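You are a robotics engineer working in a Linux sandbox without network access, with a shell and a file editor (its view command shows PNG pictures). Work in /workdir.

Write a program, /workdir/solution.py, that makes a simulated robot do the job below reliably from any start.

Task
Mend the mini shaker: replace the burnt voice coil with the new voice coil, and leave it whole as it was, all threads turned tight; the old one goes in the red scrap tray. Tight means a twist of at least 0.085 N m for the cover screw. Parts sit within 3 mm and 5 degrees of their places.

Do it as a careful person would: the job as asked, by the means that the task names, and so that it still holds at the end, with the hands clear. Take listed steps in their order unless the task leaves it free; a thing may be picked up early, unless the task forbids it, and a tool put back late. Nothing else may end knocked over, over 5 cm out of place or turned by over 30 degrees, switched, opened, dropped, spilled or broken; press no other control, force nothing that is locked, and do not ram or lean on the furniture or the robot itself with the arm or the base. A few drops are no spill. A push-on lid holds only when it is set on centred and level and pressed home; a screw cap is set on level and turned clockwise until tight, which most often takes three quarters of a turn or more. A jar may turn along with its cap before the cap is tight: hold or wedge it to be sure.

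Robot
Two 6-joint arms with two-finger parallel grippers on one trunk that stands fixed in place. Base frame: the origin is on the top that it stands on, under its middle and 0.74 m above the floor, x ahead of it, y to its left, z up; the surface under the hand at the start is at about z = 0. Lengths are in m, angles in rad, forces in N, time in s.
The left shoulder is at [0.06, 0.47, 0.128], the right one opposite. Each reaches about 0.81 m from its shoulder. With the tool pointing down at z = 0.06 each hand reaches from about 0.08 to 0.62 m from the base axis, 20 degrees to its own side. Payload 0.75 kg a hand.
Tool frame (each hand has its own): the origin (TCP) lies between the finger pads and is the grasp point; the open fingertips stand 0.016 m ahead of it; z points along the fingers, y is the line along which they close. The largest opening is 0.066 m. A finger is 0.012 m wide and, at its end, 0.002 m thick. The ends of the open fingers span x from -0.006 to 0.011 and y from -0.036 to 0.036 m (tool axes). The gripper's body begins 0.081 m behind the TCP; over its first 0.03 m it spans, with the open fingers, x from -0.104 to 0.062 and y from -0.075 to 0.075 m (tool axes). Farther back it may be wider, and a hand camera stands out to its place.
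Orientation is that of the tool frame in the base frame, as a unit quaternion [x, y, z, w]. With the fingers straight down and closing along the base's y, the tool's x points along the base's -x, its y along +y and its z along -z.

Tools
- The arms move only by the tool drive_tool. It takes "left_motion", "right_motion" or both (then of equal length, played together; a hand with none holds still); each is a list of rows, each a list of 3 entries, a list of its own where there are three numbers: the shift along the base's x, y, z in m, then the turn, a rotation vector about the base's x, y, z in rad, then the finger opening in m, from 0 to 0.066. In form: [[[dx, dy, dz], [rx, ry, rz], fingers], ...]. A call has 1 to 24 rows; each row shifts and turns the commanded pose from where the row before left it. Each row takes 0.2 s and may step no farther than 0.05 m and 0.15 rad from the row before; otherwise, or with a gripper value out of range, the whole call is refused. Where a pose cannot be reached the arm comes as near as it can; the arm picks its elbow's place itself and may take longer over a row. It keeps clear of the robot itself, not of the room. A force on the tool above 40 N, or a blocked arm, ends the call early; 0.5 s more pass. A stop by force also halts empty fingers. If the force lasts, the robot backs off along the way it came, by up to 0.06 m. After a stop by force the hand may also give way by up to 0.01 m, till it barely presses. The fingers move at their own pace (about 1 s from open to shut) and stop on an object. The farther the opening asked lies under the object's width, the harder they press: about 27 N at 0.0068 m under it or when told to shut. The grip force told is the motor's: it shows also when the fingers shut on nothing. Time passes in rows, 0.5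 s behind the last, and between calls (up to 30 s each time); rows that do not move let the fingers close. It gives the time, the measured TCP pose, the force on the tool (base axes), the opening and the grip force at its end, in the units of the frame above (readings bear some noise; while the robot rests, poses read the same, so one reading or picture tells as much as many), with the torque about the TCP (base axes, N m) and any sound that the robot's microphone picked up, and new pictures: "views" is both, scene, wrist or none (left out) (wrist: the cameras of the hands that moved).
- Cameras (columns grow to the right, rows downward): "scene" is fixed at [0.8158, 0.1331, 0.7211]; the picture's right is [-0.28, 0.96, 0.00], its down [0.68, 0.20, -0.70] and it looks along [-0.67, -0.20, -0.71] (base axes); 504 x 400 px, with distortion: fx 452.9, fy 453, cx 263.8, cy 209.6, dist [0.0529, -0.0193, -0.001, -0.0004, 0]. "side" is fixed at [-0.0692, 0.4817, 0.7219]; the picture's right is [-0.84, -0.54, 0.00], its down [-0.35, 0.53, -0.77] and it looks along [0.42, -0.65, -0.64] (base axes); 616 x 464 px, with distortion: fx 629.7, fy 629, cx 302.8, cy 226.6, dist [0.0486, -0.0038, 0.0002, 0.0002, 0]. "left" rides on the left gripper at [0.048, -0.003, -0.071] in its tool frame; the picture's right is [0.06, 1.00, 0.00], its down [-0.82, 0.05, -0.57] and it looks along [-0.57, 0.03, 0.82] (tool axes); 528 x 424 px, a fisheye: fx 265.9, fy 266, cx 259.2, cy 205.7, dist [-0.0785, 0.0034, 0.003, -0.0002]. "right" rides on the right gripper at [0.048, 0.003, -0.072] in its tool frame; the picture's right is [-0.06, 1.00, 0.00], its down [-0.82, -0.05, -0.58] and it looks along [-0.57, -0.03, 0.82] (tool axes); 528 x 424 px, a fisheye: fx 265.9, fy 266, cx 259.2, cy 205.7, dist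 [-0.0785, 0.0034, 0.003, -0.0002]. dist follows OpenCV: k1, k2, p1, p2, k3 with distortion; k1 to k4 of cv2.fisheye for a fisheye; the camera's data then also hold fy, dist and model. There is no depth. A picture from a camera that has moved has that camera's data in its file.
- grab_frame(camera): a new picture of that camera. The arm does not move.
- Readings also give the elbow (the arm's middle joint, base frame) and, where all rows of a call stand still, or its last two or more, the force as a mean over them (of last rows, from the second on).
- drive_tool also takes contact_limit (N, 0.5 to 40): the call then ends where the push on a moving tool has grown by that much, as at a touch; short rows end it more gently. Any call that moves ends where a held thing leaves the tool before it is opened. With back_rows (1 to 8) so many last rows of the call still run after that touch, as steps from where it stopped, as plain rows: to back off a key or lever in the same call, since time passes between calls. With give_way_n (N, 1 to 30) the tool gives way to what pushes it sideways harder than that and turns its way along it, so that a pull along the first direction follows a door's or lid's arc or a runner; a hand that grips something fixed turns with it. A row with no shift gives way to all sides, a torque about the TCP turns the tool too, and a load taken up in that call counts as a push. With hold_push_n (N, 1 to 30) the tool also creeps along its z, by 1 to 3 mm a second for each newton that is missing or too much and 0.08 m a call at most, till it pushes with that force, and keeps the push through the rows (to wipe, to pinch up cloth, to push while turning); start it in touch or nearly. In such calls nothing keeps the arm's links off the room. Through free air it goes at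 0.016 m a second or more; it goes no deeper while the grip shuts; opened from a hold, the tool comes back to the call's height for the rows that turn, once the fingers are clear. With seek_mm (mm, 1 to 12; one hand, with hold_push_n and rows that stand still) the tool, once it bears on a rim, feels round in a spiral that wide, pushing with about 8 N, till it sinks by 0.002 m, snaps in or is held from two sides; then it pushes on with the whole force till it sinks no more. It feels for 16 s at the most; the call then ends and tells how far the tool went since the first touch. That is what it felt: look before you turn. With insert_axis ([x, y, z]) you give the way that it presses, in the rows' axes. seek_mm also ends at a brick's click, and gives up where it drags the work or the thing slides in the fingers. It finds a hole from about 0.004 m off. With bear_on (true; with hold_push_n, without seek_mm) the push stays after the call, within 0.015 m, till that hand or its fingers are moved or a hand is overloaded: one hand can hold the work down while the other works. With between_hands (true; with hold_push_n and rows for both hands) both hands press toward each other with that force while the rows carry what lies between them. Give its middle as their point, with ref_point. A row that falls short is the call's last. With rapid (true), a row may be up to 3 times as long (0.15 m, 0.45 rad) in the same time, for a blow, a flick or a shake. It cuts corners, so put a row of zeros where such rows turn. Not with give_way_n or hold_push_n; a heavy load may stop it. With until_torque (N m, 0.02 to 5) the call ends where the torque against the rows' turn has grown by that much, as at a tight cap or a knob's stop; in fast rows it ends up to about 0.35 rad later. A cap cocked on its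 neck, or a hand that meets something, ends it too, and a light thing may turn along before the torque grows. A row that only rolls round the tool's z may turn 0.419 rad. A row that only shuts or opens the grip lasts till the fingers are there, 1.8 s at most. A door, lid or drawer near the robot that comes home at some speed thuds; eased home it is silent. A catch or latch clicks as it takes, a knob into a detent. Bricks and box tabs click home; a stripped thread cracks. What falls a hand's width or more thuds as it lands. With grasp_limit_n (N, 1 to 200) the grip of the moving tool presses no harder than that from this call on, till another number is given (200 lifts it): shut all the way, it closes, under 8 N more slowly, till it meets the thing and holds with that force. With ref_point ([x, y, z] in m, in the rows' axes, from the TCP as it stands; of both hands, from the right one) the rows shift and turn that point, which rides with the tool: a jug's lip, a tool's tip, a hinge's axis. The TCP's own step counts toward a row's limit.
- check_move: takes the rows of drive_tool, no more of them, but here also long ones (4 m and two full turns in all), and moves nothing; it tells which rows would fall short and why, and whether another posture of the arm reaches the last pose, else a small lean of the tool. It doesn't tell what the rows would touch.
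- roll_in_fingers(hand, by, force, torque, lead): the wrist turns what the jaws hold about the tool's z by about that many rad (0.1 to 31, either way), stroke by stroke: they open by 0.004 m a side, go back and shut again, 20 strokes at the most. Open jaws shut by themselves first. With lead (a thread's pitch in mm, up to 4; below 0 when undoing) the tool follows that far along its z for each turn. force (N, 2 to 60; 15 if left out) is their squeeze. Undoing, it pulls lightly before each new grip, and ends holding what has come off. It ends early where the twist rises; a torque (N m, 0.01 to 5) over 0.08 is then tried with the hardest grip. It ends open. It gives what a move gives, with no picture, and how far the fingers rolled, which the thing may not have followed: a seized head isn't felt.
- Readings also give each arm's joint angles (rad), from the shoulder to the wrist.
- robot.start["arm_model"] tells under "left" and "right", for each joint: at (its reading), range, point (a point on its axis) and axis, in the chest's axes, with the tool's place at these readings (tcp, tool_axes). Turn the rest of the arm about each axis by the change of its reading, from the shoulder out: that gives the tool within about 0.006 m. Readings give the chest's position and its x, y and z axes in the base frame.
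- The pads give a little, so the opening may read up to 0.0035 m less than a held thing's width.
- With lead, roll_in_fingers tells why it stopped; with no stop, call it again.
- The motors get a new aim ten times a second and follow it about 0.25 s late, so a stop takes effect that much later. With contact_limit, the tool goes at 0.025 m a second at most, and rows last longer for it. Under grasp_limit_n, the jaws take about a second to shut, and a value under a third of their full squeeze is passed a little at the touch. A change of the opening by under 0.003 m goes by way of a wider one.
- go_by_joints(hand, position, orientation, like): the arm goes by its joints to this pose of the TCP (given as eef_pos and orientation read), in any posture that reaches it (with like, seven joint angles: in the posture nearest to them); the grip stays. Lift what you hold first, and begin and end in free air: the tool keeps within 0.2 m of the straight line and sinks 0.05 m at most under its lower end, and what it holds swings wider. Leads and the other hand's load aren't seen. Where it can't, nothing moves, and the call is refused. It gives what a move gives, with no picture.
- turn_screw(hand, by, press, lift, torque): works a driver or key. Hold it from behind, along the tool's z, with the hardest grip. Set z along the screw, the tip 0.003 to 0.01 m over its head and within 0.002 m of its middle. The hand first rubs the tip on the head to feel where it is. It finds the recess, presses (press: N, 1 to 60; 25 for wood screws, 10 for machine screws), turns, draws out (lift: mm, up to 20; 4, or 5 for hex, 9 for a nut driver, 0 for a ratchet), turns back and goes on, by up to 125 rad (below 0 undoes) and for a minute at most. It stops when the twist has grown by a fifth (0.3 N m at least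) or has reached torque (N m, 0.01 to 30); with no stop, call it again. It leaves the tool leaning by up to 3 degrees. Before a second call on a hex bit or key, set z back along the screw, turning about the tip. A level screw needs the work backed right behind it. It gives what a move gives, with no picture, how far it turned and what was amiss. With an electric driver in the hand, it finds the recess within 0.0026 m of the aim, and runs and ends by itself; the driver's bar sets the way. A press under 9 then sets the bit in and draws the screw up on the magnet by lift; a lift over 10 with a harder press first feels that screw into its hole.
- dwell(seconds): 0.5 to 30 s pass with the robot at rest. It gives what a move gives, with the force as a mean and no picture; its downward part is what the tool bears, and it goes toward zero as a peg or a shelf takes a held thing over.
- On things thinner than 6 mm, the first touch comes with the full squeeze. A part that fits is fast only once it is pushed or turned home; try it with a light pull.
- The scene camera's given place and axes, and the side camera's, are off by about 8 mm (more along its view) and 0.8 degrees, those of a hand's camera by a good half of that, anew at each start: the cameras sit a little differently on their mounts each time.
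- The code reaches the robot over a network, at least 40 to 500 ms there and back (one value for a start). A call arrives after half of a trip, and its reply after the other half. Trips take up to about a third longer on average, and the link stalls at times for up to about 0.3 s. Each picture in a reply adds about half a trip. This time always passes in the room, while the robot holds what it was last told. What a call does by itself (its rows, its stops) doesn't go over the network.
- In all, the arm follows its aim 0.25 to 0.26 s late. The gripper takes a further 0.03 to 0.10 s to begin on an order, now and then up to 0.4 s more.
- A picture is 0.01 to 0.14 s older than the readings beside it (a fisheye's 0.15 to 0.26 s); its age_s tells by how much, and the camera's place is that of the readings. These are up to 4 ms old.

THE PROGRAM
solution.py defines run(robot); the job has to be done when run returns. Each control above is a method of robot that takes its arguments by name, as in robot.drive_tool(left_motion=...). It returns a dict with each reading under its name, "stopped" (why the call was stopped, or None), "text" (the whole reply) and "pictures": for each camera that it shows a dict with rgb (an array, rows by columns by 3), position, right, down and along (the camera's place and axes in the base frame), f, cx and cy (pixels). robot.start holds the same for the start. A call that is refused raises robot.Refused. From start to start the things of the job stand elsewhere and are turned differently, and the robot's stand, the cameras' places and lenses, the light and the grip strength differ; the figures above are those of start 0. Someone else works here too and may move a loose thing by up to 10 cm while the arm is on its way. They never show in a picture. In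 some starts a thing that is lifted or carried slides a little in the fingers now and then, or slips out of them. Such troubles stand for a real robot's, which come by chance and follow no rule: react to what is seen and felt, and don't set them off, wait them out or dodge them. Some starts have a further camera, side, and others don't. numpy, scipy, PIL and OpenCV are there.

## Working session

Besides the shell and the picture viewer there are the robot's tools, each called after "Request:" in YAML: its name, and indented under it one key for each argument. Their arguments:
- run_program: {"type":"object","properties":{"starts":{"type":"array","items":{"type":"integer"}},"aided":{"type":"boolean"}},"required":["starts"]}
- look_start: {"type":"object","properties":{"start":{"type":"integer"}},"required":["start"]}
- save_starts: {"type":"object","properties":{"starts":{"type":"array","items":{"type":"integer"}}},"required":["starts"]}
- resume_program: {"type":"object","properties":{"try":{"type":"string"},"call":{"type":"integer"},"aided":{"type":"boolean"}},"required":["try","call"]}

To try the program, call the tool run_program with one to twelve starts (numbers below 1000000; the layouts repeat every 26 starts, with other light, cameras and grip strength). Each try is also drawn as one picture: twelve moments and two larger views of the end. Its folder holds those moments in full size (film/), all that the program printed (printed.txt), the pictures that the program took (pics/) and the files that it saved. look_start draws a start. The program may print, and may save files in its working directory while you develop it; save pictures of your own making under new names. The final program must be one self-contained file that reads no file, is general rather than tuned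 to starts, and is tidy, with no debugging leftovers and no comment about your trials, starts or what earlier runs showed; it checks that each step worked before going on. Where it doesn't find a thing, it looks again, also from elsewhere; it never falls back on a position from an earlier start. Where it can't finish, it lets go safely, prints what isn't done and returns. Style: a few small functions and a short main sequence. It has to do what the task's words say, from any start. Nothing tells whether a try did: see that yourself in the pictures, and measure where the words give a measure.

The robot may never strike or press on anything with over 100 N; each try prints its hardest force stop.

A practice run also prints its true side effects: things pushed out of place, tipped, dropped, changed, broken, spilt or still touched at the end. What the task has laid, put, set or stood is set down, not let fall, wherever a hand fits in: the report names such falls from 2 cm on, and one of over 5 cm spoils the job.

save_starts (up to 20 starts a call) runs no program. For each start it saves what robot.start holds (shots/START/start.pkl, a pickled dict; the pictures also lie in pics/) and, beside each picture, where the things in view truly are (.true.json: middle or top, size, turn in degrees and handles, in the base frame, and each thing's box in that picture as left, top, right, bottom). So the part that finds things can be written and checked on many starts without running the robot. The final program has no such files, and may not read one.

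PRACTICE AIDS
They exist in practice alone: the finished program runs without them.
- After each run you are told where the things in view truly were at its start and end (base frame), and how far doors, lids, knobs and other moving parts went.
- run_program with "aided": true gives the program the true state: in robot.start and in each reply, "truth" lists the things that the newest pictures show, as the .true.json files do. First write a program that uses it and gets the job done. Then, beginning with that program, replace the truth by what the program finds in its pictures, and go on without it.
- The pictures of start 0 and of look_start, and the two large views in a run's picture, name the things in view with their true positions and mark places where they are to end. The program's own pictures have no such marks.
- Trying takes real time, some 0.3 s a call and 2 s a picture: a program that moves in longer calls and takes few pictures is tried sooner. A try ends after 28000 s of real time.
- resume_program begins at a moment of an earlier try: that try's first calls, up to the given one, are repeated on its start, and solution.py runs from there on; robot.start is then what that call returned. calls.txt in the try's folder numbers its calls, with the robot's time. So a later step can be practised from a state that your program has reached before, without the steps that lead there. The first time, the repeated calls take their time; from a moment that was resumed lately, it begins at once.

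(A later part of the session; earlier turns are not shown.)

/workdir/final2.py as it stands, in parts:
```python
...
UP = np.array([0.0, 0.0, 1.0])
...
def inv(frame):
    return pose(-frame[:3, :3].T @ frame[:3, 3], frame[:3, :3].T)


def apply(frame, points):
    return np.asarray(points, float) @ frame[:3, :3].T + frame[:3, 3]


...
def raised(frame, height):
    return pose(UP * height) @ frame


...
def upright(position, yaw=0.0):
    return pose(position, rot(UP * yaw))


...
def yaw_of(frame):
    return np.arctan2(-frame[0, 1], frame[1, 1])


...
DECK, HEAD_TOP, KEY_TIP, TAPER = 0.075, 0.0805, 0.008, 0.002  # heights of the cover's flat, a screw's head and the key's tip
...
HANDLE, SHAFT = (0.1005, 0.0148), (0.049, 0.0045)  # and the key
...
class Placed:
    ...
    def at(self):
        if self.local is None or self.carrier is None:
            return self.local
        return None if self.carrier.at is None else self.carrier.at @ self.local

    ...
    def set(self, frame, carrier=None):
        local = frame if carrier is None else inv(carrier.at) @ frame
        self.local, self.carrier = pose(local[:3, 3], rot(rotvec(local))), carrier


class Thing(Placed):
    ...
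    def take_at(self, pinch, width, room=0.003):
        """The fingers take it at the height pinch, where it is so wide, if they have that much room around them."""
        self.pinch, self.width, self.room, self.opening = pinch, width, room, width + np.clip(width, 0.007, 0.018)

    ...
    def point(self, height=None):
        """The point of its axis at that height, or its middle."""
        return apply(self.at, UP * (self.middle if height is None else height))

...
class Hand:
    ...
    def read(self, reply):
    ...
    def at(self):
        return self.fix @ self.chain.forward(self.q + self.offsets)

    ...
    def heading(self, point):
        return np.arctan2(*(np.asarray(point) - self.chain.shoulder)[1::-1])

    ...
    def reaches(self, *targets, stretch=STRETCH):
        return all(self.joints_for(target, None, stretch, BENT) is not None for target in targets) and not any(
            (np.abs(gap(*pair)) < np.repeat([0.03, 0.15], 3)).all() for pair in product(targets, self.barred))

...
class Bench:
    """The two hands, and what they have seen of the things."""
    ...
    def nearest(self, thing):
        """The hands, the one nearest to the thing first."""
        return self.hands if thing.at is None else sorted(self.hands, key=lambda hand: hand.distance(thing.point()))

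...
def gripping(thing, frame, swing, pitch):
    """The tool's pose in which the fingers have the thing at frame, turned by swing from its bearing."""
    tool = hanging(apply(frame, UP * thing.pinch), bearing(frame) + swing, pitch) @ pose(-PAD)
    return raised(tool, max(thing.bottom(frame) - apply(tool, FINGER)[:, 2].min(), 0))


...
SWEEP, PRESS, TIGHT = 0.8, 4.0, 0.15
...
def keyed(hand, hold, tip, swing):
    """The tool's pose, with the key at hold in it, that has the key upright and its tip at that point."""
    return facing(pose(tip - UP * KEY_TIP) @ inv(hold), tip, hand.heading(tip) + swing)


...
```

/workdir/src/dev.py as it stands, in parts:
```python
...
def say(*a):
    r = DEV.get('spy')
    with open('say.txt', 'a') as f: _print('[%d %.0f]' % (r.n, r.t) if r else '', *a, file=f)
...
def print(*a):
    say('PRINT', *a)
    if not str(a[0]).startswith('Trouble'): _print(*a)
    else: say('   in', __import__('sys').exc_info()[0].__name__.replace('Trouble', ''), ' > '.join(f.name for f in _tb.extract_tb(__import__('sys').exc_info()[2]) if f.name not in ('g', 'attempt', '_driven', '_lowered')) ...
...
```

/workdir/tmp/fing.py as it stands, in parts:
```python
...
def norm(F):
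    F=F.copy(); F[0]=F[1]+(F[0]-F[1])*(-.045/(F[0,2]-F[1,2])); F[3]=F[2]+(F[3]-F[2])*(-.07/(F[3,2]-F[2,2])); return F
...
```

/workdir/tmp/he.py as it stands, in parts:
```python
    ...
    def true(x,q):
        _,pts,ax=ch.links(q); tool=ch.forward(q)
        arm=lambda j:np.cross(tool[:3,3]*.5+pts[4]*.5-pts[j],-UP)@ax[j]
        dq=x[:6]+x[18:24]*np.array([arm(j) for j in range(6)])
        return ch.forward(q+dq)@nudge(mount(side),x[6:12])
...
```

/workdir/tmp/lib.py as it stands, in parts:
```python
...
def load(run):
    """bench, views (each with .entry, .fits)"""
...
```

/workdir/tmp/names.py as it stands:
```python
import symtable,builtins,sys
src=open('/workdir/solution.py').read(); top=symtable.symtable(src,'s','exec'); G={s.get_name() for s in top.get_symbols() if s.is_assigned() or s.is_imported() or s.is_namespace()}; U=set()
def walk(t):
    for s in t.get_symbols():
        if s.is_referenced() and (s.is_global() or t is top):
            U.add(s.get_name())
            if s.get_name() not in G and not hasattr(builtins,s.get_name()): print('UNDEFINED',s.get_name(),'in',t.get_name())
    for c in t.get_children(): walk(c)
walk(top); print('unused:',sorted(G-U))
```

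```bash
cd /workdir; cat > tmp/unscrew.py <<'E'
import pickle,sys,re,glob,numpy as np
d='/workdir/runs/'+sys.argv[1]; lo,hi=int(sys.argv[2]),int(sys.argv[3])
L=pickle.load(open(d+'/log.pkl','rb'))
for e in L:
    T=e.get('reply',{}).get('truth')
    if not T or not lo<=e['n']<=hi: continue
    body=[t for t in T if t['name']=='mini shaker body' and 'centre' in t]; sc=[t for t in T if t['name']=='cover screw' and 'centre' in t]
    if not body: continue
    b=body[0]; y=np.radians(b['yaw']); r={}
    for s in sc:
        side=np.sign((np.array(s['centre'])-b['centre'])[:2]@[np.cos(y),np.sin(y)]); r[int(side)]=(round((s['yaw']-b['yaw'])%360),round(s['centre'][2]*1e3,1))
    print(e['n'],np.round(np.array(b['centre'])*1e3,1),b['yaw'],r.get(1),r.get(-1))
E
python3 tmp/unscrew.py 058_start200 50 300; sed -n 166,180p runs/058_start200/calls.txt
```

```text
50 [ 394. -131.   38.] -113.0 (0, 70.0) (0, 70.0)
51 [ 394. -131.   38.] -113.0 (0, 70.0) (0, 70.0)
52 [ 394. -131.   38.] -113.0 (0, 70.0) (0, 70.0)
53 [ 394. -131.   38.] -113.0 (0, 70.0) (0, 70.0)
54 [ 394. -131.   38.] -113.0 (0, 70.0) (0, 70.0)
55 [ 394. -131.   38.] -113.0 (0, 70.0) (0, 70.0)
56 [ 394. -131.   38.] -113.0 (0, 70.0) (0, 70.0)
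57 [ 394. -131.   38.] -113.0 (0, 70.0) (0, 70.0)
58 [ 394. -131.   38.] -113.0 (0, 70.0) (0, 70.0)
59 [ 394. -131.   38.] -113.0 (0, 70.0) (0, 70.0)
60 [ 394. -131.   38.] -113.0 (0, 70.0) (0, 70.0)
61 [ 394. -131.   38.] -113.0 (0, 70.0) (0, 70.0)
62 [ 394. -131.   38.] -113.0 (0, 70.0) (0, 70.0)
63 [ 394. -131.   38.] -113.0 (0, 70.0) (0, 70.0)
64 [ 394. -131.   38.] -113.0 (0, 70.0) (0, 70.0)
65 [ 394. -131.   38.] -113.0 (0, 70.0) (0, 70.0)
66 [ 394. -131.   38.] -113.0 (0, 70.0) (0, 70.0)
67 [ 394. -131.   38.] -113.0 (0, 70.0) (0, 70.0)
68 [ 394. -131.   38.] -113.0 (0, 70.0) (47, 71.0)
69 [ 394. -131.   38.] -113.0 (0, 70.0) (47, 71.0)
70 [ 394. -131.   38.] -113.0 (0, 70.0) (47, 71.0)
71 [ 394. -131.   38.] -113.0 (0, 70.0) (47, 71.0)
72 [ 394. -131.   38.] -113.0 (0, 70.0) (47, 71.0)
73 [ 394. -131.   38.] -113.0 (0, 70.0) (47, 71.0)
74 [ 394. -131.   38.] -113.0 (0, 70.0) (47, 71.0)
75 [ 394. -131.   38.] -113.0 (0, 70.0) (47, 71.0)
76 [ 394. -131.   38.] -113.0 (0, 70.0) (47, 71.0)
77 [ 394. -131.   38.] -113.0 (0, 70.0) (47, 71.0)
78 [ 394. -131.   38.] -113.0 (0, 70.0) (47, 71.0)
79 [ 394. -131.   38.] -113.0 (0, 70.0) (47, 71.0)
80 [ 394. -131.   38.] -113.0 (0, 70.0) (47, 71.0)
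81 [ 394. -131.   38.] -113.0 (0, 70.0) (47, 71.0)
82 [ 394. -131.   38.] -113.0 (0, 70.0) (47, 71.0)
83 [ 394. -131.   38.] -113.0 (0, 70.0) (47, 71.0)
84 [ 394. -131.   38.] -113.0 (0, 70.0) (47, 71.0)
85 [ 394. -131.   38.] -113.0 (0, 70.0) (47, 71.0)
86 [ 394. -131.   38.] -113.0 (0, 70.0) (47, 71.0)
87 [ 394. -131.   38.] -113.0 (0, 70.0) (47, 71.0)
88 [ 394. -131.   38.] -113.0 (0, 70.0) (354, 71.0)
89 [ 394. -131.   38.] -113.0 (0, 70.0) (354, 71.0)
90 [ 394. -131.   38.] -113.0 (0, 70.0) (354, 71.0)
91 [ 394. -131.   38.] -113.0 (0, 70.0) (354, 71.0)
92 [ 394. -131.   38.] -113.0 (0, 70.0) (354, 71.0)
93 [ 394. -131.   38.] -113.0 (0, 70.0) (354, 71.0)
94 [ 394. -131.   38.] -113.0 (0, 70.0) (335, 71.0)
95 [ 394. -131.   38.] -113.0 (0, 70.0) (6, 71.0)
96 [ 394. -131.   38.] -113.0 (0, 70.0) (6, 71.0)
97 [ 394. -131.   38.] -113.0 (0, 70.0) (6, 71.0)
98 [ 394. -131.   38.] -113.0 (0, 70.0) (6, 71.0)
99 [ 394. -131.   38.] -113.0 (0, 70.0) (6, 71.0)
100 [ 394. -131.   38.] -113.0 (0, 70.0) (6, 71.0)
101 [ 394. -131.   38.] -113.0 (0, 70.0) (6, 71.0)
102 [ 394. -131.   38.] -113.0 (0, 70.0) (6, 71.0)
103 [ 394. -131.   38.] -113.0 (0, 70.0) (6, 71.0)
104 [ 394. -131.   38.] -113.0 (0, 70.0) (6, 71.0)
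105 [ 394. -131.   38.] -113.0 (0, 70.0) (6, 71.0)
106 [ 394. -131.   38.] -113.0 (0, 70.0) (6, 71.0)
107 [ 394. -131.   38.] -113.0 (0, 70.0) (6, 71.0)
108 [ 394. -131.   38.] -113.0 (0, 70.0) (6, 71.0)
109 [ 394. -131.   38.] -113.0 (0, 70.0) (6, 71.0)
110 [ 394. -131.   38.] -113.0 (0, 70.0) (6, 71.0)
111 [ 394. -131.   38.] -113.0 (0, 70.0) (6, 71.0)
112 [ 394. -131.   38.] -113.0 (0, 70.0) (6, 71.0)
113 [ 394. -131.   38.] -113.0 (0, 70.0) (6, 71.0)
114 [ 394. -131.   38.] -113.0 (0, 70.0) (6, 71.0)
115 [ 394. -131.   38.] -113.0 (0, 70.0) (316, 72.0)
116 [ 394. -131.   38.] -113.0 (0, 70.0) (316, 72.0)
117 [ 394. -131.   38.] -113.0 (0, 70.0) (316, 72.0)
118 [ 394. -131.   38.] -113.0 (0, 70.0) (316, 72.0)
119 [ 394. -131.   38.] -113.0 (0, 70.0) (316, 72.0)
120 [ 394. -131.   38.] -113.0 (0, 70.0) (316, 72.0)
121 [ 394. -131.   38.] -113.0 (0, 70.0) (316, 72.0)
122 [ 394. -131.   38.] -113.0 (0, 70.0) (316, 72.0)
123 [ 394. -131.   38.] -113.0 (0, 70.0) (316, 72.0)
124 [ 394. -131.   38.] -113.0 (0, 70.0) (316, 72.0)
125 [ 394. -131.   38.] -113.0 (0, 70.0) (316, 72.0)
126 [ 394. -131.   38.] -113.0 (0, 70.0) (316, 72.0)
127 [ 394. -131.   38.] -113.0 (0, 70.0) (316, 72.0)
128 [ 394. -131.   38.] -113.0 (0, 70.0) (269, 73.0)
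129 [ 394. -131.   38.] -113.0 (0, 70.0) (269, 73.0)
130 [ 394. -131.   38.] -113.0 (0, 70.0) (269, 73.0)
131 [ 394. -131.   38.] -113.0 (0, 70.0) (269, 73.0)
132 [ 394. -131.   38.] -113.0 (0, 70.0) (269, 73.0)
133 [ 394. -131.   38.] -113.0 (0, 70.0) (269, 73.0)
134 [ 394. -131.   38.] -113.0 (0, 70.0) (269, 73.0)
135 [ 394. -131.   38.] -113.0 (0, 70.0) (269, 73.0)
136 [ 394. -131.   38.] -113.0 (0, 70.0) (269, 73.0)
137 [ 394. -131.   38.] -113.0 (0, 70.0) (218, 74.0)
138 [ 394. -131.   38.] -113.0 (0, 70.0) (219, 74.0)
139 [ 394. -131.   38.] -113.0 (0, 70.0) (219, 74.0)
140 [ 394. -131.   38.] -113.0 (0, 70.0) (219, 74.0)
141 [ 394. -131.   38.] -113.0 (0, 70.0) (219, 74.0)
142 [ 394. -131.   38.] -113.0 (0, 70.0) (219, 74.0)
143 [ 394. -131.   38.] -113.0 (0, 70.0) (218, 74.0)
144 [ 394. -131.   38.] -113.0 (0, 70.0) (165, 75.0)
145 [ 394. -131.   38.] -113.0 (0, 70.0) (165, 75.0)
146 [ 394. -131.   38.] -113.0 (0, 70.0) (165, 75.0)
147 [ 394. -131.   38.] -113.0 (0, 70.0) (165, 75.0)
148 [ 394. -131.   38.] -113.0 (0, 70.0) (165, 75.0)
149 [ 394. -131.   38.] -113.0 (0, 70.0) (165, 75.0)
150 [ 394. -131.   38.] -113.0 (0, 70.0) (165, 75.0)
151 [ 394. -131.   38.] -113.0 (0, 70.0) (106, 76.0)
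152 [ 394. -131.   38.] -113.0 (0, 70.0) (106, 76.0)
153 [ 394. -131.   38.] -113.0 (0, 70.0) (106, 76.0)
154 [ 394. -131.   38.] -113.0 (0, 70.0) (106, 76.0)
155 [ 394. -131.   38.] -113.0 (0, 70.0) (106, 76.0)
156 [ 394. -131.   38.] -113.0 (0, 70.0) (106, 76.0)
157 [ 394. -131.   38.] -113.0 (0, 70.0) (96, 76.0)
158 [ 394. -131.   38.] -113.0 (0, 70.0) (44, 77.0)
159 [ 394. -131.   38.] -113.0 (0, 70.0) (45, 76.0)
160 [ 394. -131.   38.] -113.0 (0, 70.0) (45, 76.0)
161 [ 394. -131.   38.] -113.0 (0, 70.0) (45, 76.0)
162 [ 394. -131.   38.] -113.0 (0, 70.0) (45, 76.0)
163 [ 394. -131.   38.] -113.0 (0, 70.0) (45, 76.0)
164 [ 394. -131.   38.] -113.0 (0, 70.0) (45, 76.0)
165 [ 394. -131.   38.] -113.0 (0, 70.0) (46, 77.0)
166 [ 394. -131.   38.] -113.0 (0, 70.0) (355, 78.0)
167 [ 394. -131.   38.] -113.0 (0, 70.0) (355, 76.0)
168 [ 394. -131.   38.] -113.0 (0, 70.0) (355, 76.0)
169 [ 394. -131.   38.] -113.0 (0, 70.0) (355, 76.0)
170 [ 394. -131.   38.] -113.0 (0, 70.0) (355, 76.0)
171 [ 394. -131.   38.] -113.0 (0, 70.0) (355, 76.0)
172 [ 394. -131.   38.] -113.0 (0, 70.0) (355, 76.0)
173 [ 394. -131.   38.] -113.0 (0, 70.0) (357, 77.0)
174 [ 394. -131.   38.] -113.0 (0, 70.0) (348, 76.0)
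175 [ 394. -131.   38.] -113.0 (0, 70.0) (347, 76.0)
176 [ 394. -131.   38.] -113.0 (0, 70.0) (347, 76.0)
177 [ 394. -131.   38.] -113.0 (0, 70.0) (347, 76.0)
178 [ 394. -131.   38.] -113.0 (0, 70.0) (347, 76.0)
179 [ 394. -131.   38.] -113.0 (0, 70.0) (347, 76.0)
180 [ 394. -131.   38.] -113.0 (0, 70.0) (347, 76.0)
181 [ 394. -131.   38.] -113.0 (0, 70.0) (347, 76.0)
182 [ 394. -131.   38.] -113.0 (0, 70.0) (347, 76.0)
183 [ 394. -131.   38.] -113.0 (0, 70.0) (347, 76.0)
184 [ 394. -131.   38.] -113.0 (0, 70.0) (347, 76.0)
185 [ 394. -131.   38.] -113.0 (0, 70.0) (347, 76.0)
186 [ 394. -131.   38.] -113.0 (0, 70.0) (347, 76.0)
187 [ 394. -131.   38.] -113.0 (0, 70.0) (347, 76.0)
188 [ 394. -131.   38.] -113.0 (0, 70.0) (347, 76.0)
189 [ 394. -131.   38.] -113.0 (0, 70.0) (347, 76.0)
190 [ 394. -131.   38.] -113.0 (280, 71.0) (347, 76.0)
191 [ 394. -131.   38.] -113.0 (280, 71.0) (347, 76.0)
192 [ 394. -131.   38.] -113.0 (280, 71.0) (347, 76.0)
193 [ 394. -131.   38.] -113.0 (280, 71.0) (347, 76.0)
194 [ 394. -131.   38.] -113.0 (280, 71.0) (347, 76.0)
195 [ 394. -131.   38.] -113.0 (280, 71.0) (347, 76.0)
196 [ 394. -131.   38.] -113.0 (271, 71.0) (347, 76.0)
197 [ 394. -131.   38.] -113.0 (220, 72.0) (347, 76.0)
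198 [ 394. -131.   38.] -113.0 (220, 72.0) (347, 76.0)
199 [ 394. -131.   38.] -113.0 (220, 72.0) (347, 76.0)
200 [ 394. -131.   38.] -113.0 (220, 72.0) (347, 76.0)
201 [ 394. -131.   38.] -113.0 (220, 72.0) (347, 76.0)
202 [ 394. -131.   38.] -113.0 (220, 72.0) (347, 76.0)
203 [ 394. -131.   38.] -113.0 (211, 72.0) (347, 76.0)
204 [ 394. -131.   38.] -113.0 (160, 73.0) (347, 76.0)
205 [ 394. -131.   38.] -113.0 (160, 73.0) (347, 76.0)
206 [ 394. -131.   38.] -113.0 (160, 73.0) (347, 76.0)
207 [ 394. -131.   38.] -113.0 (160, 73.0) (347, 76.0)
208 [ 394. -131.   38.] -113.0 (160, 73.0) (347, 76.0)
209 [ 394. -131.   38.] -113.0 (160, 73.0) (347, 76.0)
210 [ 394. -131.   38.] -113.0 (160, 73.0) (347, 76.0)
211 [ 394. -131.   38.] -113.0 (160, 73.0) (347, 76.0)
212 [ 394. -131.   38.] -113.0 (160, 73.0) (347, 76.0)
213 [ 394. -131.   38.] -113.0 (151, 73.0) (347, 76.0)
214 [ 394. -131.   38.] -113.0 (99, 74.0) (347, 76.0)
215 [ 394. -131.   38.] -113.0 (100, 74.0) (347, 76.0)
216 [ 394. -131.   38.] -113.0 (100, 74.0) (347, 76.0)
217 [ 394. -131.   38.] -113.0 (100, 74.0) (347, 76.0)
218 [ 394. -131.   38.] -113.0 (100, 74.0) (347, 76.0)
219 [ 394. -131.   38.] -113.0 (100, 74.0) (347, 76.0)
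220 [ 394. -131.   38.] -113.0 (100, 74.0) (347, 76.0)
221 [ 394. -131.   38.] -113.0 (99, 74.0) (347, 76.0)
222 [ 394. -131.   38.] -113.0 (45, 75.0) (347, 76.0)
223 [ 394. -131.   38.] -113.0 (46, 75.0) (347, 76.0)
224 [ 394. -131.   38.] -113.0 (46, 75.0) (347, 76.0)
225 [ 394. -131.   38.] -113.0 (46, 75.0) (347, 76.0)
226 [ 394. -131.   38.] -113.0 (46, 75.0) (347, 76.0)
227 [ 394. -131.   38.] -113.0 (46, 75.0) (347, 76.0)
228 [ 394. -131.   38.] -113.0 (45, 75.0) (347, 76.0)
229 [ 394. -131.   38.] -113.0 (350, 75.0) (347, 76.0)
230 [ 394. -131.   38.] -113.0 (350, 75.0) (347, 76.0)
231 [ 394. -131.   38.] -113.0 (350, 75.0) (347, 76.0)
232 [ 394. -131.   38.] -113.0 (350, 75.0) (347, 76.0)
233 [ 394. -131.   38.] -113.0 (350, 75.0) (347, 76.0)
234 [ 394. -131.   38.] -113.0 (350, 75.0) (347, 76.0)
235 [ 394. -131.   38.] -113.0 (350, 75.0) (347, 76.0)
236 [ 394. -131.   38.] -113.0 (350, 75.0) (347, 76.0)
237 [ 394. -131.   38.] -113.0 (348, 75.0) (347, 76.0)
238 [ 394. -131.   38.] -113.0 (293, 76.0) (347, 76.0)
239 [ 394. -131.   38.] -113.0 (293, 76.0) (347, 76.0)
240 [ 394. -131.   38.] -113.0 (293, 76.0) (347, 76.0)
241 [ 394. -131.   38.] -113.0 (293, 76.0) (347, 76.0)
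242 [ 394. -131.   38.] -113.0 (293, 76.0) (347, 76.0)
243 [ 394. -131.   38.] -113.0 (293, 76.0) (347, 76.0)
244 [ 394. -131.   38.] -113.0 (293, 76.0) (347, 76.0)
245 [ 394. -131.   38.] -113.0 (291, 76.0) (347, 76.0)
246 [ 394. -131.   38.] -113.0 (237, 77.0) (347, 76.0)
247 [ 394. -131.   38.] -113.0 (237, 76.0) (347, 76.0)
248 [ 394. -131.   38.] -113.0 (237, 76.0) (347, 76.0)
249 [ 394. -131.   38.] -113.0 (237, 76.0) (347, 76.0)
250 [ 394. -131.   38.] -113.0 (237, 76.0) (347, 76.0)
251 [ 394. -131.   38.] -113.0 (237, 76.0) (347, 76.0)
252 [ 394. -131.   38.] -113.0 (231, 77.0) (347, 76.0)
253 [ 394. -131.   38.] -113.0 (179, 77.0) (347, 76.0)
254 [ 394. -131.   38.] -113.0 (180, 76.0) (347, 76.0)
255 [ 394. -131.   38.] -113.0 (180, 76.0) (347, 76.0)
256 [ 394. -131.   38.] -113.0 (180, 76.0) (347, 76.0)
257 [ 394. -131.   38.] -113.0 (180, 76.0) (347, 76.0)
258 [ 394. -131.   38.] -113.0 (180, 76.0) (347, 76.0)
259 [ 394. -131.   38.] -113.0 (180, 77.0) (347, 76.0)
260 [ 394. -131.   38.] -113.0 (129, 77.0) (347, 76.0)
261 [ 394. -131.   38.] -113.0 (129, 76.0) (347, 76.0)
262 [ 394. -131.   38.] -113.0 (129, 76.0) (347, 76.0)
263 [ 394. -131.   38.] -113.0 (129, 76.0) (347, 76.0)
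264 [ 394. -131.   38.] -113.0 (129, 76.0) (347, 76.0)
265 [ 394. -131.   38.] -113.0 (129, 76.0) (347, 76.0)
266 [ 394. -131.   38.] -113.0 (129, 76.0) (347, 76.0)
267 [ 394. -131.   38.] -113.0 (129, 76.0) (347, 76.0)
268 [ 394. -131.   38.] -113.0 (78, 76.0) (347, 76.0)
269 [ 394. -131.   38.] -113.0 (79, 76.0) (347, 76.0)
270 [ 394. -131.   38.] -113.0 (79, 76.0) (347, 76.0)
271 [ 394. -131.   38.] -113.0 (79, 76.0) (347, 76.0)
272 [ 394. -131.   38.] -113.0 (79, 76.0) (347, 76.0)
273 [ 394. -131.   38.] -113.0 (79, 76.0) (347, 76.0)
274 [ 394. -131.   38.] -113.0 (75, 77.0) (347, 76.0)
275 [ 394. -131.   38.] -113.0 (24, 76.0) (347, 76.0)
276 [ 394. -131.   38.] -113.0 (24, 76.0) (347, 76.0)
277 [ 394. -131.   38.] -113.0 (24, 76.0) (347, 76.0)
278 [ 394. -131.   38.] -113.0 (24, 76.0) (347, 76.0)
279 [ 394. -131.   38.] -113.0 (24, 76.0) (347, 76.0)
280 [ 394. -131.   38.] -113.0 (24, 76.0) (347, 76.0)
281 [ 394. -131.   38.] -113.0 (24, 76.0) (347, 76.0)
282 [ 394. -131.   38.] -113.0 (24, 76.0) (347, 76.0)
283 [ 394. -131.   38.] -113.0 (24, 76.0) (347, 76.0)
284 [ 394. -131.   38.] -113.0 (24, 76.0) (347, 76.0)
285 [ 394. -131.   38.] -113.0 (24, 76.0) (347, 76.0)
286 [ 394. -131.   38.] -113.0 (24, 76.0) (347, 76.0)
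287 [ 394. -131.   38.] -113.0 (24, 76.0) (347, 76.0)
288 [ 394. -131.   38.] -113.0 (24, 76.0) (347, 76.0)
289 [ 394. -131.   38.] -113.0 (24, 86.0) (347, 77.0)
290 [ 390. -134.   53.] -114.0 (25, 113.0) (346, 93.0)
291 [ 389. -134.   53.] -115.0 (26, 113.0) (347, 94.0)
292 [ 388. -135.   81.] -116.0 (27, 141.0) (346, 121.0)
293 [ 376. -150.   41.] -105.0 (32, 104.0) (333, 80.0)
294 [ 379. -149.   86.] -105.0 (32, 149.0) (333, 124.0)
295 [ 379. -148.   84.] -105.0 (32, 148.0) (333, 123.0)
296 [ 379. -148.   84.] -105.0 (32, 147.0) (333, 122.0)
297 [ 378. -148.   90.] -105.0 (32, 154.0) (333, 129.0)
298 [ 363. -154.   49.] -112.0 (33, 110.0) (339, 90.0)
299 [ 368. -154.   96.] -106.0 (27, 157.0) (333, 136.0)
300 [ 369. -153.   95.] -106.0 (27, 157.0) (333, 136.0)
166 314.2 s drive_tool
167 315.9 s drive_tool
168 317.9 s drive_tool
169 318.1 s grab_frame
170 321.0 s drive_tool
171 322.4 s drive_tool
172 323.8 s drive_tool
173 324.9 s drive_tool
174 328.5 s drive_tool
175 330.1 s drive_tool
176 332.3 s drive_tool
177 333.5 s drive_tool
178 339.2 s drive_tool
179 340.7 s drive_tool
180 341.0 s grab_frame
```

```bash
cd /workdir; cat > tmp/lifts.py <<'E'
import pickle,sys,re,glob,numpy as np
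rows=[]
for d in sorted(glob.glob('/workdir/runs/05[6-8]_start*')):
    L=[e for e in pickle.load(open(d+'/log.pkl','rb')) if 'reply' in e]; say=open(d+'/say.txt').read()
    by={e['n']:e for e in L}
    for m in re.finditer(r'\[(\d+) \d+\] pick (.*?) -> None',say):
        n=int(m[1])
        try:
            a,b=by[n-3]['reply'],by[n-2]['reply']
        except KeyError: continue
        side='left' if abs(b['left_eef_pos'][2]-a['left_eef_pos'][2])>abs(b['right_eef_pos'][2]-a['right_eef_pos'][2]) else 'right'
        rows.append((m[2],round((b[side+'_eef_pos'][2]-a[side+'_eef_pos'][2])*1e3,1),a[side+'_contact_force'][2],b[side+'_contact_force'][2],d[-12:],n))
for name in sorted({r[0] for r in rows}):
    R=sorted([r for r in rows if r[0]==name],key=lambda r:r[1])
    print(name,len(R),'rise',[r[1] for r in R[:6]],np.median([r[1] for r in R]),R[-1][1],'push',sorted(r[3] for r in R)[:6],np.median([r[3] for r in R]),R[0][4:])
E
python3 tmp/lifts.py; grep -nE "^\[(66[0-9]|67[0-9]|68[0-9]|75[0-9]|76[0-9]|77[0-1]) " runs/058_start167/say.txt | grep -vE "fit (hex|key|cover)" | cut -c1-150 | head -40
```

```text
burnt coil 25 rise [9.8, 13.9, 15.1, 15.1, 15.8, 15.9] 17.0 24.2 push [-7.3, -7.2, -7.1, -7.1, -7.1, -7.1] -6.1 ('056_start161', 293)
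cover 51 rise [11.2, 13.8, 14.1, 14.3, 14.4, 14.9] 18.0 27.0 push [-14.9, -9.4, -9.1, -9.0, -8.9, -8.7] -7.8 ('058_start200', 291)
flexure ring 50 rise [10.8, 13.1, 13.5, 13.6, 13.8, 13.9] 18.15 23.5 push [-7.7, -7.5, -7.4, -7.2, -7.1, -7.1] -6.25 ('058_start184', 398)
hex key 31 rise [15.6, 16.0, 16.8, 17.0, 17.2, 17.2] 18.4 24.4 push [-8.2, -8.1, -7.6, -7.6, -7.6, -7.5] -7.2 ('056_start159', 1117)
new coil 36 rise [12.4, 15.7, 16.0, 16.2, 16.3, 17.0] 19.75 21.9 push [-7.8, -7.7, -7.7, -7.7, -7.6, -7.6] -6.95 ('056_start181', 487)
393:[660 975] KEPT 12 660
394:[660 975] STEP 12 g
398:[673 1000] pick hex key -> None
400:[678 1013]   fit shaker 0.86 at [318.2  87.5  38.1] yaw 93 tilt 0.4 moved [-2.3  1.5 -0.3  0.2 -0.2  2.1]
401:[685 1023] lowered from [ 1.1  1.2 12.9] miss [0.6 0.1 4.7] F 9
402:[687 1024]   fit shaker 0.86 at [318.3  86.2  38. ] yaw 93 tilt 0.4 moved [ 0.  -1.3 -0.  -0.   0.  -0.2]
403:[687 1024] TIP [ 0.3 -0.3 -0.9]
409:[751 1113] SWING [0.08 0.  ] from [ 0.7  0.7 -1.2] to [ 3.1  0.6 -3.1] 
414:[757 1122]   fit shaker 0.86 at [318.   87.4  37.9] yaw 93 tilt 0.3 moved [-0.3  1.2 -0.1  0.   0.1  0.1]
415:[766 1135] lowered from [ 1.3 -0.4  9.4] miss [2.8 2.  5.8] F 5
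416:[768 1136]   fit shaker 0.90 at [318.6  86.4  37.9] yaw 93 tilt 0.3 moved [ 0.5 -0.9 -0.  -0.   0.  -0.1]
417:[768 1136] TIP [ 0.9 -0.2 -1.9]
418:[771 1140] PRINT Trouble: a place is out of the right hand's reach.
419:[771 1140]    in  tighten > go > move
```

```bash
cd /workdir; cat src/bench.py | sed -n '/def go/,/^    def [a-z]*(.*rest/p' | head -70; cat src/dev.py | head -80
```

```text
    def go(self, hand, target, grip=None):
        """Takes the hand to target, over whatever stands in the way and with the other hand at rest."""
        if self.busy not in (None, hand):
            self.rest(self.busy)
        self.busy = hand
        if target is None:
            raise Trouble(f"a place is out of the {hand.side} hand's reach")
        step = gap(target, hand.at)
        if np.hypot(*step[:2]) > 0.012 or np.linalg.norm(step[3:]) > 0.2:
            height = self.headroom(hand, target)
            for frame, opening in ((hand.at, None), (target, grip)):
                if frame[2, 3] < height - 0.003:
                    hand.move(hand.leaning(raised(frame, height - frame[2, 3])), grip=opening, wiggle=False)
        hand.move(target, grip=grip)

    def rest(self, hand):
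        self.busy = hand
        self.go(hand, lookout(hand, *LOOKOUTS[0]))
        self.busy = None

    def headroom(self, hand, target):
        """How high the tool has to pass on its way to target."""
        held = self.held(hand)
        bulk = BULK if held is None else np.vstack([BULK, apply(held.local, held.skin)])
        hang = -(bulk @ np.c_[hand.at[2, :3], target[2, :3]]).min()
        if held is None:
            return OVER + hang
        way, top = np.linspace(hand.at[:2, 3], target[:2, 3], 20), 0.04
        sweep = 0.1 + 0.15 * max(abs(hand.at[2, 0]), abs(target[2, 0]))
        for thing in self.around(hand):
            if np.linalg.norm(way - thing.point()[:2], axis=1).min() < thing.radius + sweep:
                top = max(top, thing.point(thing.top)[2])
        return top + 0.02 + hang

    def views(self, hands, heights=(0.25, 0.14)):
        """Pictures from each lookout of these hands in turn."""
        for height, hand, place in product(heights, hands, LOOKOUTS):
            if height > 0.2 or not self.held(hand):
                self.go(hand, lookout(hand, *place, height), None if self.held(hand) else WIDE)
                yield hand.look()

    def nearest(self, thing):
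        """The hands, the one nearest to the thing first."""
        return self.hands if thing.at is None else sorted(self.hands, key=lambda hand: hand.distance(thing.point()))

    def seek(self, thing, views):
        """Goes through the pictures till one shows the thing."""
        if not any(self.spot(view, thing) for view in views):
            raise Trouble(f"the {thing.name} can't be found")

    def inspect(self, thing, hand):
        """A close picture that shows the thing where it was, or near there; None if there is none."""
        for swing in (0.0, 0.9, -0.9, 0.0):
            self.go(hand, vantage(hand, thing.point(thing.top), 0.12 + thing.radius / 2, swing), WIDE)
            view = hand.look()
            if self.track(view, thing):
                return view
            self.spot(view, thing)
        return None

    def find(self, thing, hand=None):
        """Gives a good picture of the thing, seeking it over the bench if it isn't where it was."""
        lookouts = self.views(self.nearest(thing))
        while thing.at is None or not (close := self.inspect(thing, hand or self.nearest(thing)[0])):
            self.seek(thing, lookouts)
        return close

    def survey(self, *missing):
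        """Looks over the whole bench, for these things and for bare mat."""
        votes = 0


# ---- development logging
import pickle as _pk, time as _time, traceback as _tb
np.set_printoptions(precision=2, suppress=True, linewidth=180)
LOG = []; DEV = {}; _print = print
def say(*a):
    r = DEV.get('spy')
    with open('say.txt', 'a') as f: _print('[%d %.0f]' % (r.n, r.t) if r else '', *a, file=f)
def mm(g): return np.r_[g[:3]*1e3, np.degrees(g[3:])].round(1)
class Spy:
    def __init__(s, robot):
        s._r = robot; s.start = robot.start; s.Refused = robot.Refused; s.n = 0; s.t = 0; s.truth = robot.start.get('truth', []); DEV['spy'] = s
    def __getattr__(s, name):
        f = getattr(s._r, name)
        def call(*a, **k):
            s.n += 1; r = f(*a, **k); s.t = r.get('time', s.t)
            LOG.append(dict(name=name, args=k, n=s.n, reply={x: y for x, y in r.items() if x != 'pictures'}))
            if r.get('truth'): s.truth = r['truth']
            if r.get('stopped'): say('STOPPED', r['stopped'])
            snd = [l for l in r.get('text', '').split('\n') if 'sound' in l.lower() or 'heard' in l.lower()]
            if snd: say('SOUND', snd)
            return r
        return call
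def truth(name): return [(np.round(np.array(t['centre'])*1e3).tolist(), t['yaw'], t['tilt']) for t in DEV['spy'].truth if t['name'] == name and 'centre' in t]
def _snap(b): return [(t.at if isinstance(t.carrier, Hand) else t.local, b.things.index(t.carrier) if isinstance(t.carrier, Thing) else None) for t in b.things]
_look = Hand.look
def _looked(self, *a, **k):
    v = _look(self, *a, **k); v.n = DEV['spy'].n + DEV.get('base', 0)
    LOG.append(dict(name='look', n=v.n, side=self.side, at=self.at, mount=self.mount, width=self.width, things=_snap(DEV['bench']))); v.entry = LOG[-1]; return v
Hand.look = _looked
_drive = Hand.drive
def _driven(self, steps, grip=None, **k):
    import sys; f = sys._getframe(1); who = []
    while f and len(who) < 6: who.append(f.f_code.co_name); f = f.f_back
    try: return _drive(self, steps, grip, **k)
    finally:
        try: slack = self.slack
        except Exception: slack = np.zeros(6)
        LOG[-1].update(side=self.side, at=self.at, slack=slack, sag=self.sag.copy(), q=self.q.copy(), who=[w for w in who if w not in ('send', 'g', '_lowered')], things=_snap(DEV['bench']), N=DEV['spy'].n + DEV.get('base', 0))
Hand.drive = _driven
_fit = Bench.fit
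def _fitted(self, view, thing, frame, spread, *a, **k):
    f, share = _fit(self, view, thing, frame, spread, *a, **k); m = pose(UP * thing.middle)
    LOG.append(dict(name='fit', n=view.n, thing=self.things.index(thing), axes=a, before=frame, after=f, share=share, spread=spread, view=view.frame, things=_snap(self)))
    say('  fit', thing.name, '%.2f' % share, 'at', (apply(f, UP*thing.middle)*1e3).round(1), 'yaw %.0f tilt %.1f' % (np.degrees(yaw_of(f)), np.degrees(np.arccos(min(1, f[2,2])))), 'moved', mm(gap(f @ m, frame @ m)))
    return f, share
Bench.fit = _fitted
_init = Bench.__init__
def _inited(self, robot): DEV['bench'] = self; _init(self, robot)
Bench.__init__ = _inited
def keep(tag):
    b = DEV['bench']
    objs = b.hands + b.things
    enc = lambda v: ('ref', objs.index(v)) if any(v is o for o in objs) else v
    st = dict(objs=[{k: enc(v) for k, v in o.__dict__.items() if k not in ('robot', 'chain', 'solids', 'fallen', 'skin', 'colour', 'stances', 'standing', 'lying', 'rests', 'pitches', 'scoop')} for o in objs],
              bench={k: enc(v) for k, v in b.__dict__.items() if k in ('busy', 'bare')}, start={k: v for k, v in DEV['start'].items() if k != 'truth'}, n=DEV['spy'].n + DEV.get('base', 0))
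    _pk.dump(st, open(f'state_{tag}.pkl', 'wb')); say('KEPT', tag, st['n'])
def back(robot, path):
    st = _pk.load(open(path, 'rb')); robot.start = DEV['start'] = st['start']; b = Bench(robot); objs = b.hands + b.things; DEV['base'] = st['n']
    dec = lambda v: objs[v[1]] if isinstance(v, tuple) and len(v) == 2 and isinstance(v[0], str) and v[0] == 'ref' else v
    for o, d in zip(objs, st['objs']): o.__dict__.update({k: dec(v) for k, v in d.items() if k not in ('foot', 'top', 'radius', 'pinch', 'middle', 'gate', 'opening') and not (k == 'width' and isinstance(o, Thing))})
    b.__dict__.update({k: dec(v) for k, v in st['bench'].items()})
    if b.bare is not None: b.bare = np.pad(b.bare, ((0, GROUND.shape[0] - b.bare.shape[0]), ((GROUND.shape[1] - b.bare.shape[1]) // 2,) * 2))
    return b
def dev(main):
    def run(robot):
        DEV['start'] = robot.start; t0 = _time.process_time()
        try: main(Spy(robot))
        except Exception: say(_tb.format_exc()); _print(_tb.format_exc()[-300:])
        finally:
            say('END cpu %.0f' % (_time.process_time() - t0)); _pk.dump(LOG, open('log.pkl', 'wb'))
    return run
def _wrap(name):
    f = globals().get(name)
    if f is None: return
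    def g(*a, **k):
        r = f(*a, **k)
        if name != 'plan' or r and a[2] is not None and np.allclose(a[2], a[1].at) and not np.allclose(a[2], a[3]): say(name, *[x.name for x in a if isinstance(x, Thing)], '->', r if name != 'plan' else (r[0].side, np.round(r[1:3], 2), 'to', (r[3][:3, 3] * 1e3).round(), 'yaw %.0f' % np.degrees(bearing(r[3]))))
        return r
```

```bash
cd /workdir; ls shots | tr '\n' ' '; ls shots/0 shots/0/pics | head -20; cat b.sh; cat > tmp/keyreach.py <<'E'
import pickle,sys,glob,json,numpy as np
src=open('/workdir/final2.py').read(); exec(src)
class R: pass
for n in range(26):
    try: st=pickle.load(open(f'/workdir/shots/{n}/start.pkl','rb'))
    except Exception as e: print(n,'none'); continue
    T={}
    for f in glob.glob(f'/workdir/shots/{n}/**/*.true.json',recursive=True):
        J=json.load(open(f)); J=J if isinstance(J,list) else J.get('things',J)
        for t in J:
            if 'centre' in t: T.setdefault(t['name'],t)
    r=R(); r.start=st; b=Bench(r)
    body=T['mini shaker body']; k=T.get('hex key')
    if not k: print(n,list(T)); continue
    b.shaker.set(upright([*body['centre'][:2],0],np.radians(body['yaw'])))
    key=b.key; kat=upright([*k['centre'][:2],0.0],np.radians(k['yaw'])); kat=raised(kat,k['centre'][2]-apply(kat,UP*key.middle)[2]); key.set(kat); key.take_at(*HANDLE)
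    out=[]
    for hand in b.nearest(key):
        swing=np.pi*round((hand.heading(key.point())-yaw_of(key.at))/np.pi); s=[]
        for pitch in (0.55,0.65,0.75):
            hold=inv(gripping(key,key.at,swing,pitch))@key.at
            d=lambda f:np.linalg.norm(apply(f,hand.wrist)-hand.chain.shoulder)
            sw=[keyed(hand,hold,sc.point(HEAD_TOP+0.006),SWEEP) for sc in b.screws]; g=key.at@inv(hold)
            s.append('%3.0f%s/%3.0f%s'%(1e3*max(map(d,sw)),' ' if hand.reaches(*sw,stretch=1) else '!',1e3*d(g),' ' if hand.reaches(g,stretch=1) else '!'))
        out.append(hand.side[0]+' '+' '.join(s))
    print('%2d'%n,np.round(np.array(body['centre'][:2])*1e3),np.round(np.array(k['centre'][:2])*1e3),' | '.join(out))
E
python3 tmp/keyreach.py
```

```text
0 1 10 11 12 13 14 15 16 17 18 19 2 20 21 22 23 24 25 3 4 5 6 7 8 9 shots/0:
pics
start.pkl

shots/0/pics:
000_left.json
000_left.png
000_left.true.json
000_right.json
000_right.png
000_right.true.json
000_scene.json
000_scene.png
000_scene.true.json
000_side.json
000_side.png
000_side.true.json
#!/bin/bash
cd /workdir/src; cat kin.py vis.py models.py hand.py bench.py carry.py screws.py main.py dev.py > ../solution.py
[ -n "$1" ] && echo "$1" >> ../solution.py
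cd ..; python3 -m pyflakes solution.py 2>/dev/null; python3 tmp/names.py; [ -z "$1" ] && python3 tmp/smoke.py; true
0 ['mini shaker body', 'new voice coil', 'flexure ring', 'shaker cover', 'cover screw', 'burnt voice coil', 'red scrap tray', 'shaker leaflet', 't-handle hex key', 'spares board', 'blue shop towel', 'red shop towel']
1 ['mini shaker body', 'new voice coil', 'flexure ring', 'shaker cover', 'cover screw', 'burnt voice coil', 't-handle hex key', 'red scrap tray', 'spares board', 'shaker leaflet', 'blue shop towel', 'red shop towel', 'orange t-shirt']
2 ['mini shaker body', 'new voice coil', 'flexure ring', 'shaker cover', 'cover screw', 'burnt voice coil', 'red scrap tray', 't-handle hex key', 'spares board', 'shaker leaflet', 'blue shop towel', 'red shop towel']
3 ['mini shaker body', 'new voice coil', 'flexure ring', 'shaker cover', 'cover screw', 'burnt voice coil', 'red scrap tray', 'shaker leaflet', 't-handle hex key', 'spares board', 'red shop towel', 'orange t-shirt', 'red plug']
4 ['mini shaker body', 'new voice coil', 'flexure ring', 'shaker cover', 'cover screw', 'burnt voice coil', 'red scrap tray', 't-handle hex key', 'spares board', 'shaker leaflet', 'orange t-shirt', 'red shop towel', 'blue shop towel', 'red lead']
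5 ['mini shaker body', 'new voice coil', 'flexure ring', 'shaker cover', 'cover screw', 'burnt voice coil', 't-handle hex key', 'spares board', 'red scrap tray', 'orange t-shirt', 'shaker leaflet', 'red lead', 'yellow lead', 'green lead']
6 ['mini shaker body', 'new voice coil', 'shaker cover', 'cover screw', 'burnt voice coil', 't-handle hex key', 'blue shop towel', 'spares board', 'red shop towel', 'red scrap tray', 'shaker leaflet', 'red plug', 'orange t-shirt', 'yellow plug']
7 ['mini shaker body', 'new voice coil', 'flexure ring', 'shaker cover', 'cover screw', 'burnt voice coil', 'red scrap tray', 'shaker leaflet', 't-handle hex key', 'spares board', 'red shop towel', 'blue shop towel', 'orange t-shirt']
8 ['mini shaker body', 'new voice coil', 'flexure ring', 'shaker cover', 'cover screw', 'burnt voice coil', 't-handle hex key', 'red scrap tray', 'spares board', 'shaker leaflet', 'orange t-shirt', 'red lead', 'yellow lead', 'green lead']
9 ['mini shaker body', 'new voice coil', 'flexure ring', 'shaker cover', 'cover screw', 'burnt voice coil', 'red scrap tray', 'shaker leaflet', 'blue shop towel', 't-handle hex key', 'spares board', 'red shop towel']
10 ['mini shaker body', 'new voice coil', 'flexure ring', 'shaker cover', 'cover screw', 'burnt voice coil', 't-handle hex key', 'shaker leaflet', 'red scrap tray', 'spares board', 'orange t-shirt', 'red lead', 'yellow lead', 'red shop towel']
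11 ['mini shaker body', 'new voice coil', 'shaker cover', 'cover screw', 'burnt voice coil', 'red lead', 'yellow lead', 'green lead', 'blue lead', 'white lead', 'red shop towel', 't-handle hex key', 'red scrap tray', 'orange t-shirt']
12 ['mini shaker body', 'new voice coil', 'flexure ring', 'shaker cover', 'cover screw', 'burnt voice coil', 'red scrap tray', 't-handle hex key', 'shaker leaflet', 'spares board', 'red shop towel', 'blue shop towel', 'orange t-shirt']
13 ['mini shaker body', 'new voice coil', 'flexure ring', 'shaker cover', 'cover screw', 'burnt voice coil', 't-handle hex key', 'spares board', 'shaker leaflet', 'red scrap tray', 'orange t-shirt', 'red shop towel', 'red lead', 'yellow lead']
14 ['mini shaker body', 'new voice coil', 'flexure ring', 'shaker cover', 'cover screw', 'burnt voice coil', 'red scrap tray', 'blue shop towel', 'shaker leaflet', 'red shop towel', 't-handle hex key', 'spares board']
15 ['mini shaker body', 'new voice coil', 'flexure ring', 'shaker cover', 'cover screw', 'burnt voice coil', 't-handle hex key', 'red scrap tray', 'spares board', 'shaker leaflet', 'orange t-shirt', 'red plug', 'red lead', 'yellow plug']
16 ['mini shaker body', 'new voice coil', 'flexure ring', 'shaker cover', 'cover screw', 'burnt voice coil', 'shaker leaflet', 'blue shop towel', 'red scrap tray', 'red shop towel', 'spares board', 't-handle hex key']
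17 ['mini shaker body', 'new voice coil', 'flexure ring', 'shaker cover', 'cover screw', 'burnt voice coil', 'red scrap tray', 't-handle hex key', 'shaker leaflet', 'spares board', 'blue shop towel', 'red shop towel']
18 ['mini shaker body', 'new voice coil', 'flexure ring', 'shaker cover', 'cover screw', 'burnt voice coil', 't-handle hex key', 'red scrap tray', 'spares board', 'shaker leaflet', 'orange t-shirt', 'red shop towel', 'red lead', 'red plug']
19 ['mini shaker body', 'new voice coil', 'flexure ring', 'shaker cover', 'cover screw', 'burnt voice coil', 'red scrap tray', 't-handle hex key', 'shaker leaflet', 'spares board', 'red shop towel', 'orange t-shirt', 'red plug']
20 ['mini shaker body', 'new voice coil', 'flexure ring', 'shaker cover', 'cover screw', 'burnt voice coil', 'red scrap tray', 't-handle hex key', 'shaker leaflet', 'spares board', 'blue shop towel', 'red shop towel']
21 ['mini shaker body', 'new voice coil', 'shaker cover', 'cover screw', 'burnt voice coil', 'red scrap tray', 't-handle hex key', 'spares board', 'shaker leaflet', 'blue shop towel', 'red shop towel']
22 ['mini shaker body', 'new voice coil', 'flexure ring', 'shaker cover', 'cover screw', 'burnt voice coil', 'red scrap tray', 'shaker leaflet', 't-handle hex key', 'blue shop towel', 'red shop towel', 'spares board', 'orange t-shirt']
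23 ['mini shaker body', 'new voice coil', 'flexure ring', 'shaker cover', 'cover screw', 'burnt voice coil', 'red scrap tray', 'blue shop towel', 'red shop towel', 'shaker leaflet', 't-handle hex key', 'spares board']
24 ['mini shaker body', 'new voice coil', 'flexure ring', 'shaker cover', 'cover screw', 'burnt voice coil', 'shaker leaflet', 'red scrap tray', 'blue shop towel', 't-handle hex key', 'red shop towel', 'spares board']
25 ['mini shaker body', 'new voice coil', 'flexure ring', 'shaker cover', 'cover screw', 'burnt voice coil', 'red scrap tray', 't-handle hex key', 'shaker leaflet', 'spares board', 'red plug', 'yellow plug', 'red lead', 'yellow lead']
```

```bash
cd /workdir; sed -i "s/T.get('hex key')/T.get('t-handle hex key')/" tmp/keyreach.py; python3 tmp/keyreach.py 2>&1 | cut -c1-140
```

```text
 0 [270. -82.] [ 373. -444.] r 472 /257  458 /237  445 /216! | l 609!/960! 596 /956! 582 /953!
 1 [320. -47.] [ 386. -364.] r 514 /311  500 /298  487 /285  | l 599 /839! 586 /826! 572 /814!
 2 [306. -99.] [ 379. -379.] r 480 /275  467 /254  453 /234  | l 614!/896! 600 /891! 587 /887!
 3 [ 316. -108.] [ 318. -366.] r 455 /235  441 /216  428 /197  | l 648!/872! 634!/869! 621!/866!
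 4 [ 286. -109.] [ 376. -424.] r 464 /262  451 /242  437 /221! | l 623!/956! 610!/955! 596 /954!
 5 [ 359. -158.] [ 359. -428.] r 464 /249  450 /229  437 /209  | l 701!/929! 688!/923! 675!/918!
 6 [ 383. -185.] [ 370. -405.] r 455 /262  442 /242  428 /222  | l 738!/911! 724!/906! 711!/900!
 7 [301.  -3.] [ 353. -298.] r 543 /298  530 /282  516 /266  | l 555 /801! 541 /795! 528 /789!
 8 [330. -90.] [ 343. -394.] r 477 /249  463 /231  450 /212  | l 639!/884! 625!/877! 612!/871!
 9 [306. -20.] [ 323. -436.] r 523 /226  509 /207  496 /189  | l 572 /913! 558 /905! 545 /897!
10 [ 290. -147.] [ 369. -377.] r 411 /264  397 /243  384 /223! | l 670!/913! 656!/912! 643!/911!
11 [318.  73.] [ 305. -265.] r 618!/350  604 /347  591 /345  | l 498 /705! 484 /689! 471 /675!
12 [248. -21.] [ 332. -347.] r 515 /262  501 /246  488 /230  | l 532 /837! 518 /830! 505 /823!
13 [204. -58.] [ 378. -318.] r 456 /291  442 /271  429 /251! | l 568 /857! 554 /855! 541 /854!
14 [292.  62.] [ 359. -421.] r 584 /250  570 /229  557 /209! | l 502 /955! 488 /955! 474 /955!
15 [ 370. -158.] [ 425. -414.] r 475 /319  461 /301  448 /285  | l 695!/948! 682!/943! 668!/940!
16 [214.  53.] [ 328. -433.] r 563 /247  550 /232  536 /218  | l 457 /884! 443 /871! 430 /859!
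17 [291. -87.] [ 336. -439.] r 479 /236  465 /218  452 /199  | l 619!/914! 605 /906! 592 /898!
18 [ 394. -131.] [ 401. -368.] r 505 /295  491 /275  478 /255  | l 686!/892! 672!/887! 659!/883!
19 [ 323. -108.] [ 346. -367.] r 456 /259  442 /241  429 /223  | l 651!/864! 637!/858! 624!/852!
20 [279. -42.] [ 370. -405.] r 512 /262  498 /242  485 /222  | l 567 /911! 553 /905! 539 /900!
21 [410. -47.] [ 350. -443.] r 550 /242  536 /222  523 /202  | l 642!/931! 628!/924! 615!/917!
22 [216.  -8.] [ 352. -364.] r 500 /275  486 /259  473 /243  | l 529 /846! 515 /836! 501 /827!
23 [339.   8.] [ 344. -449.] r 577 /257  563 /242  550 /228  | l 549 /898! 536 /885! 522 /872!
24 [301.  54.] [ 352. -346.] r 590 /264  576 /245  563 /225  | l 510 /865! 497 /862! 483 /859!
25 [ 192. -129.] [ 336. -381.] r 405 /241  391 /221  378 /200  | l 631!/894! 617!/891! 604 /888!
```

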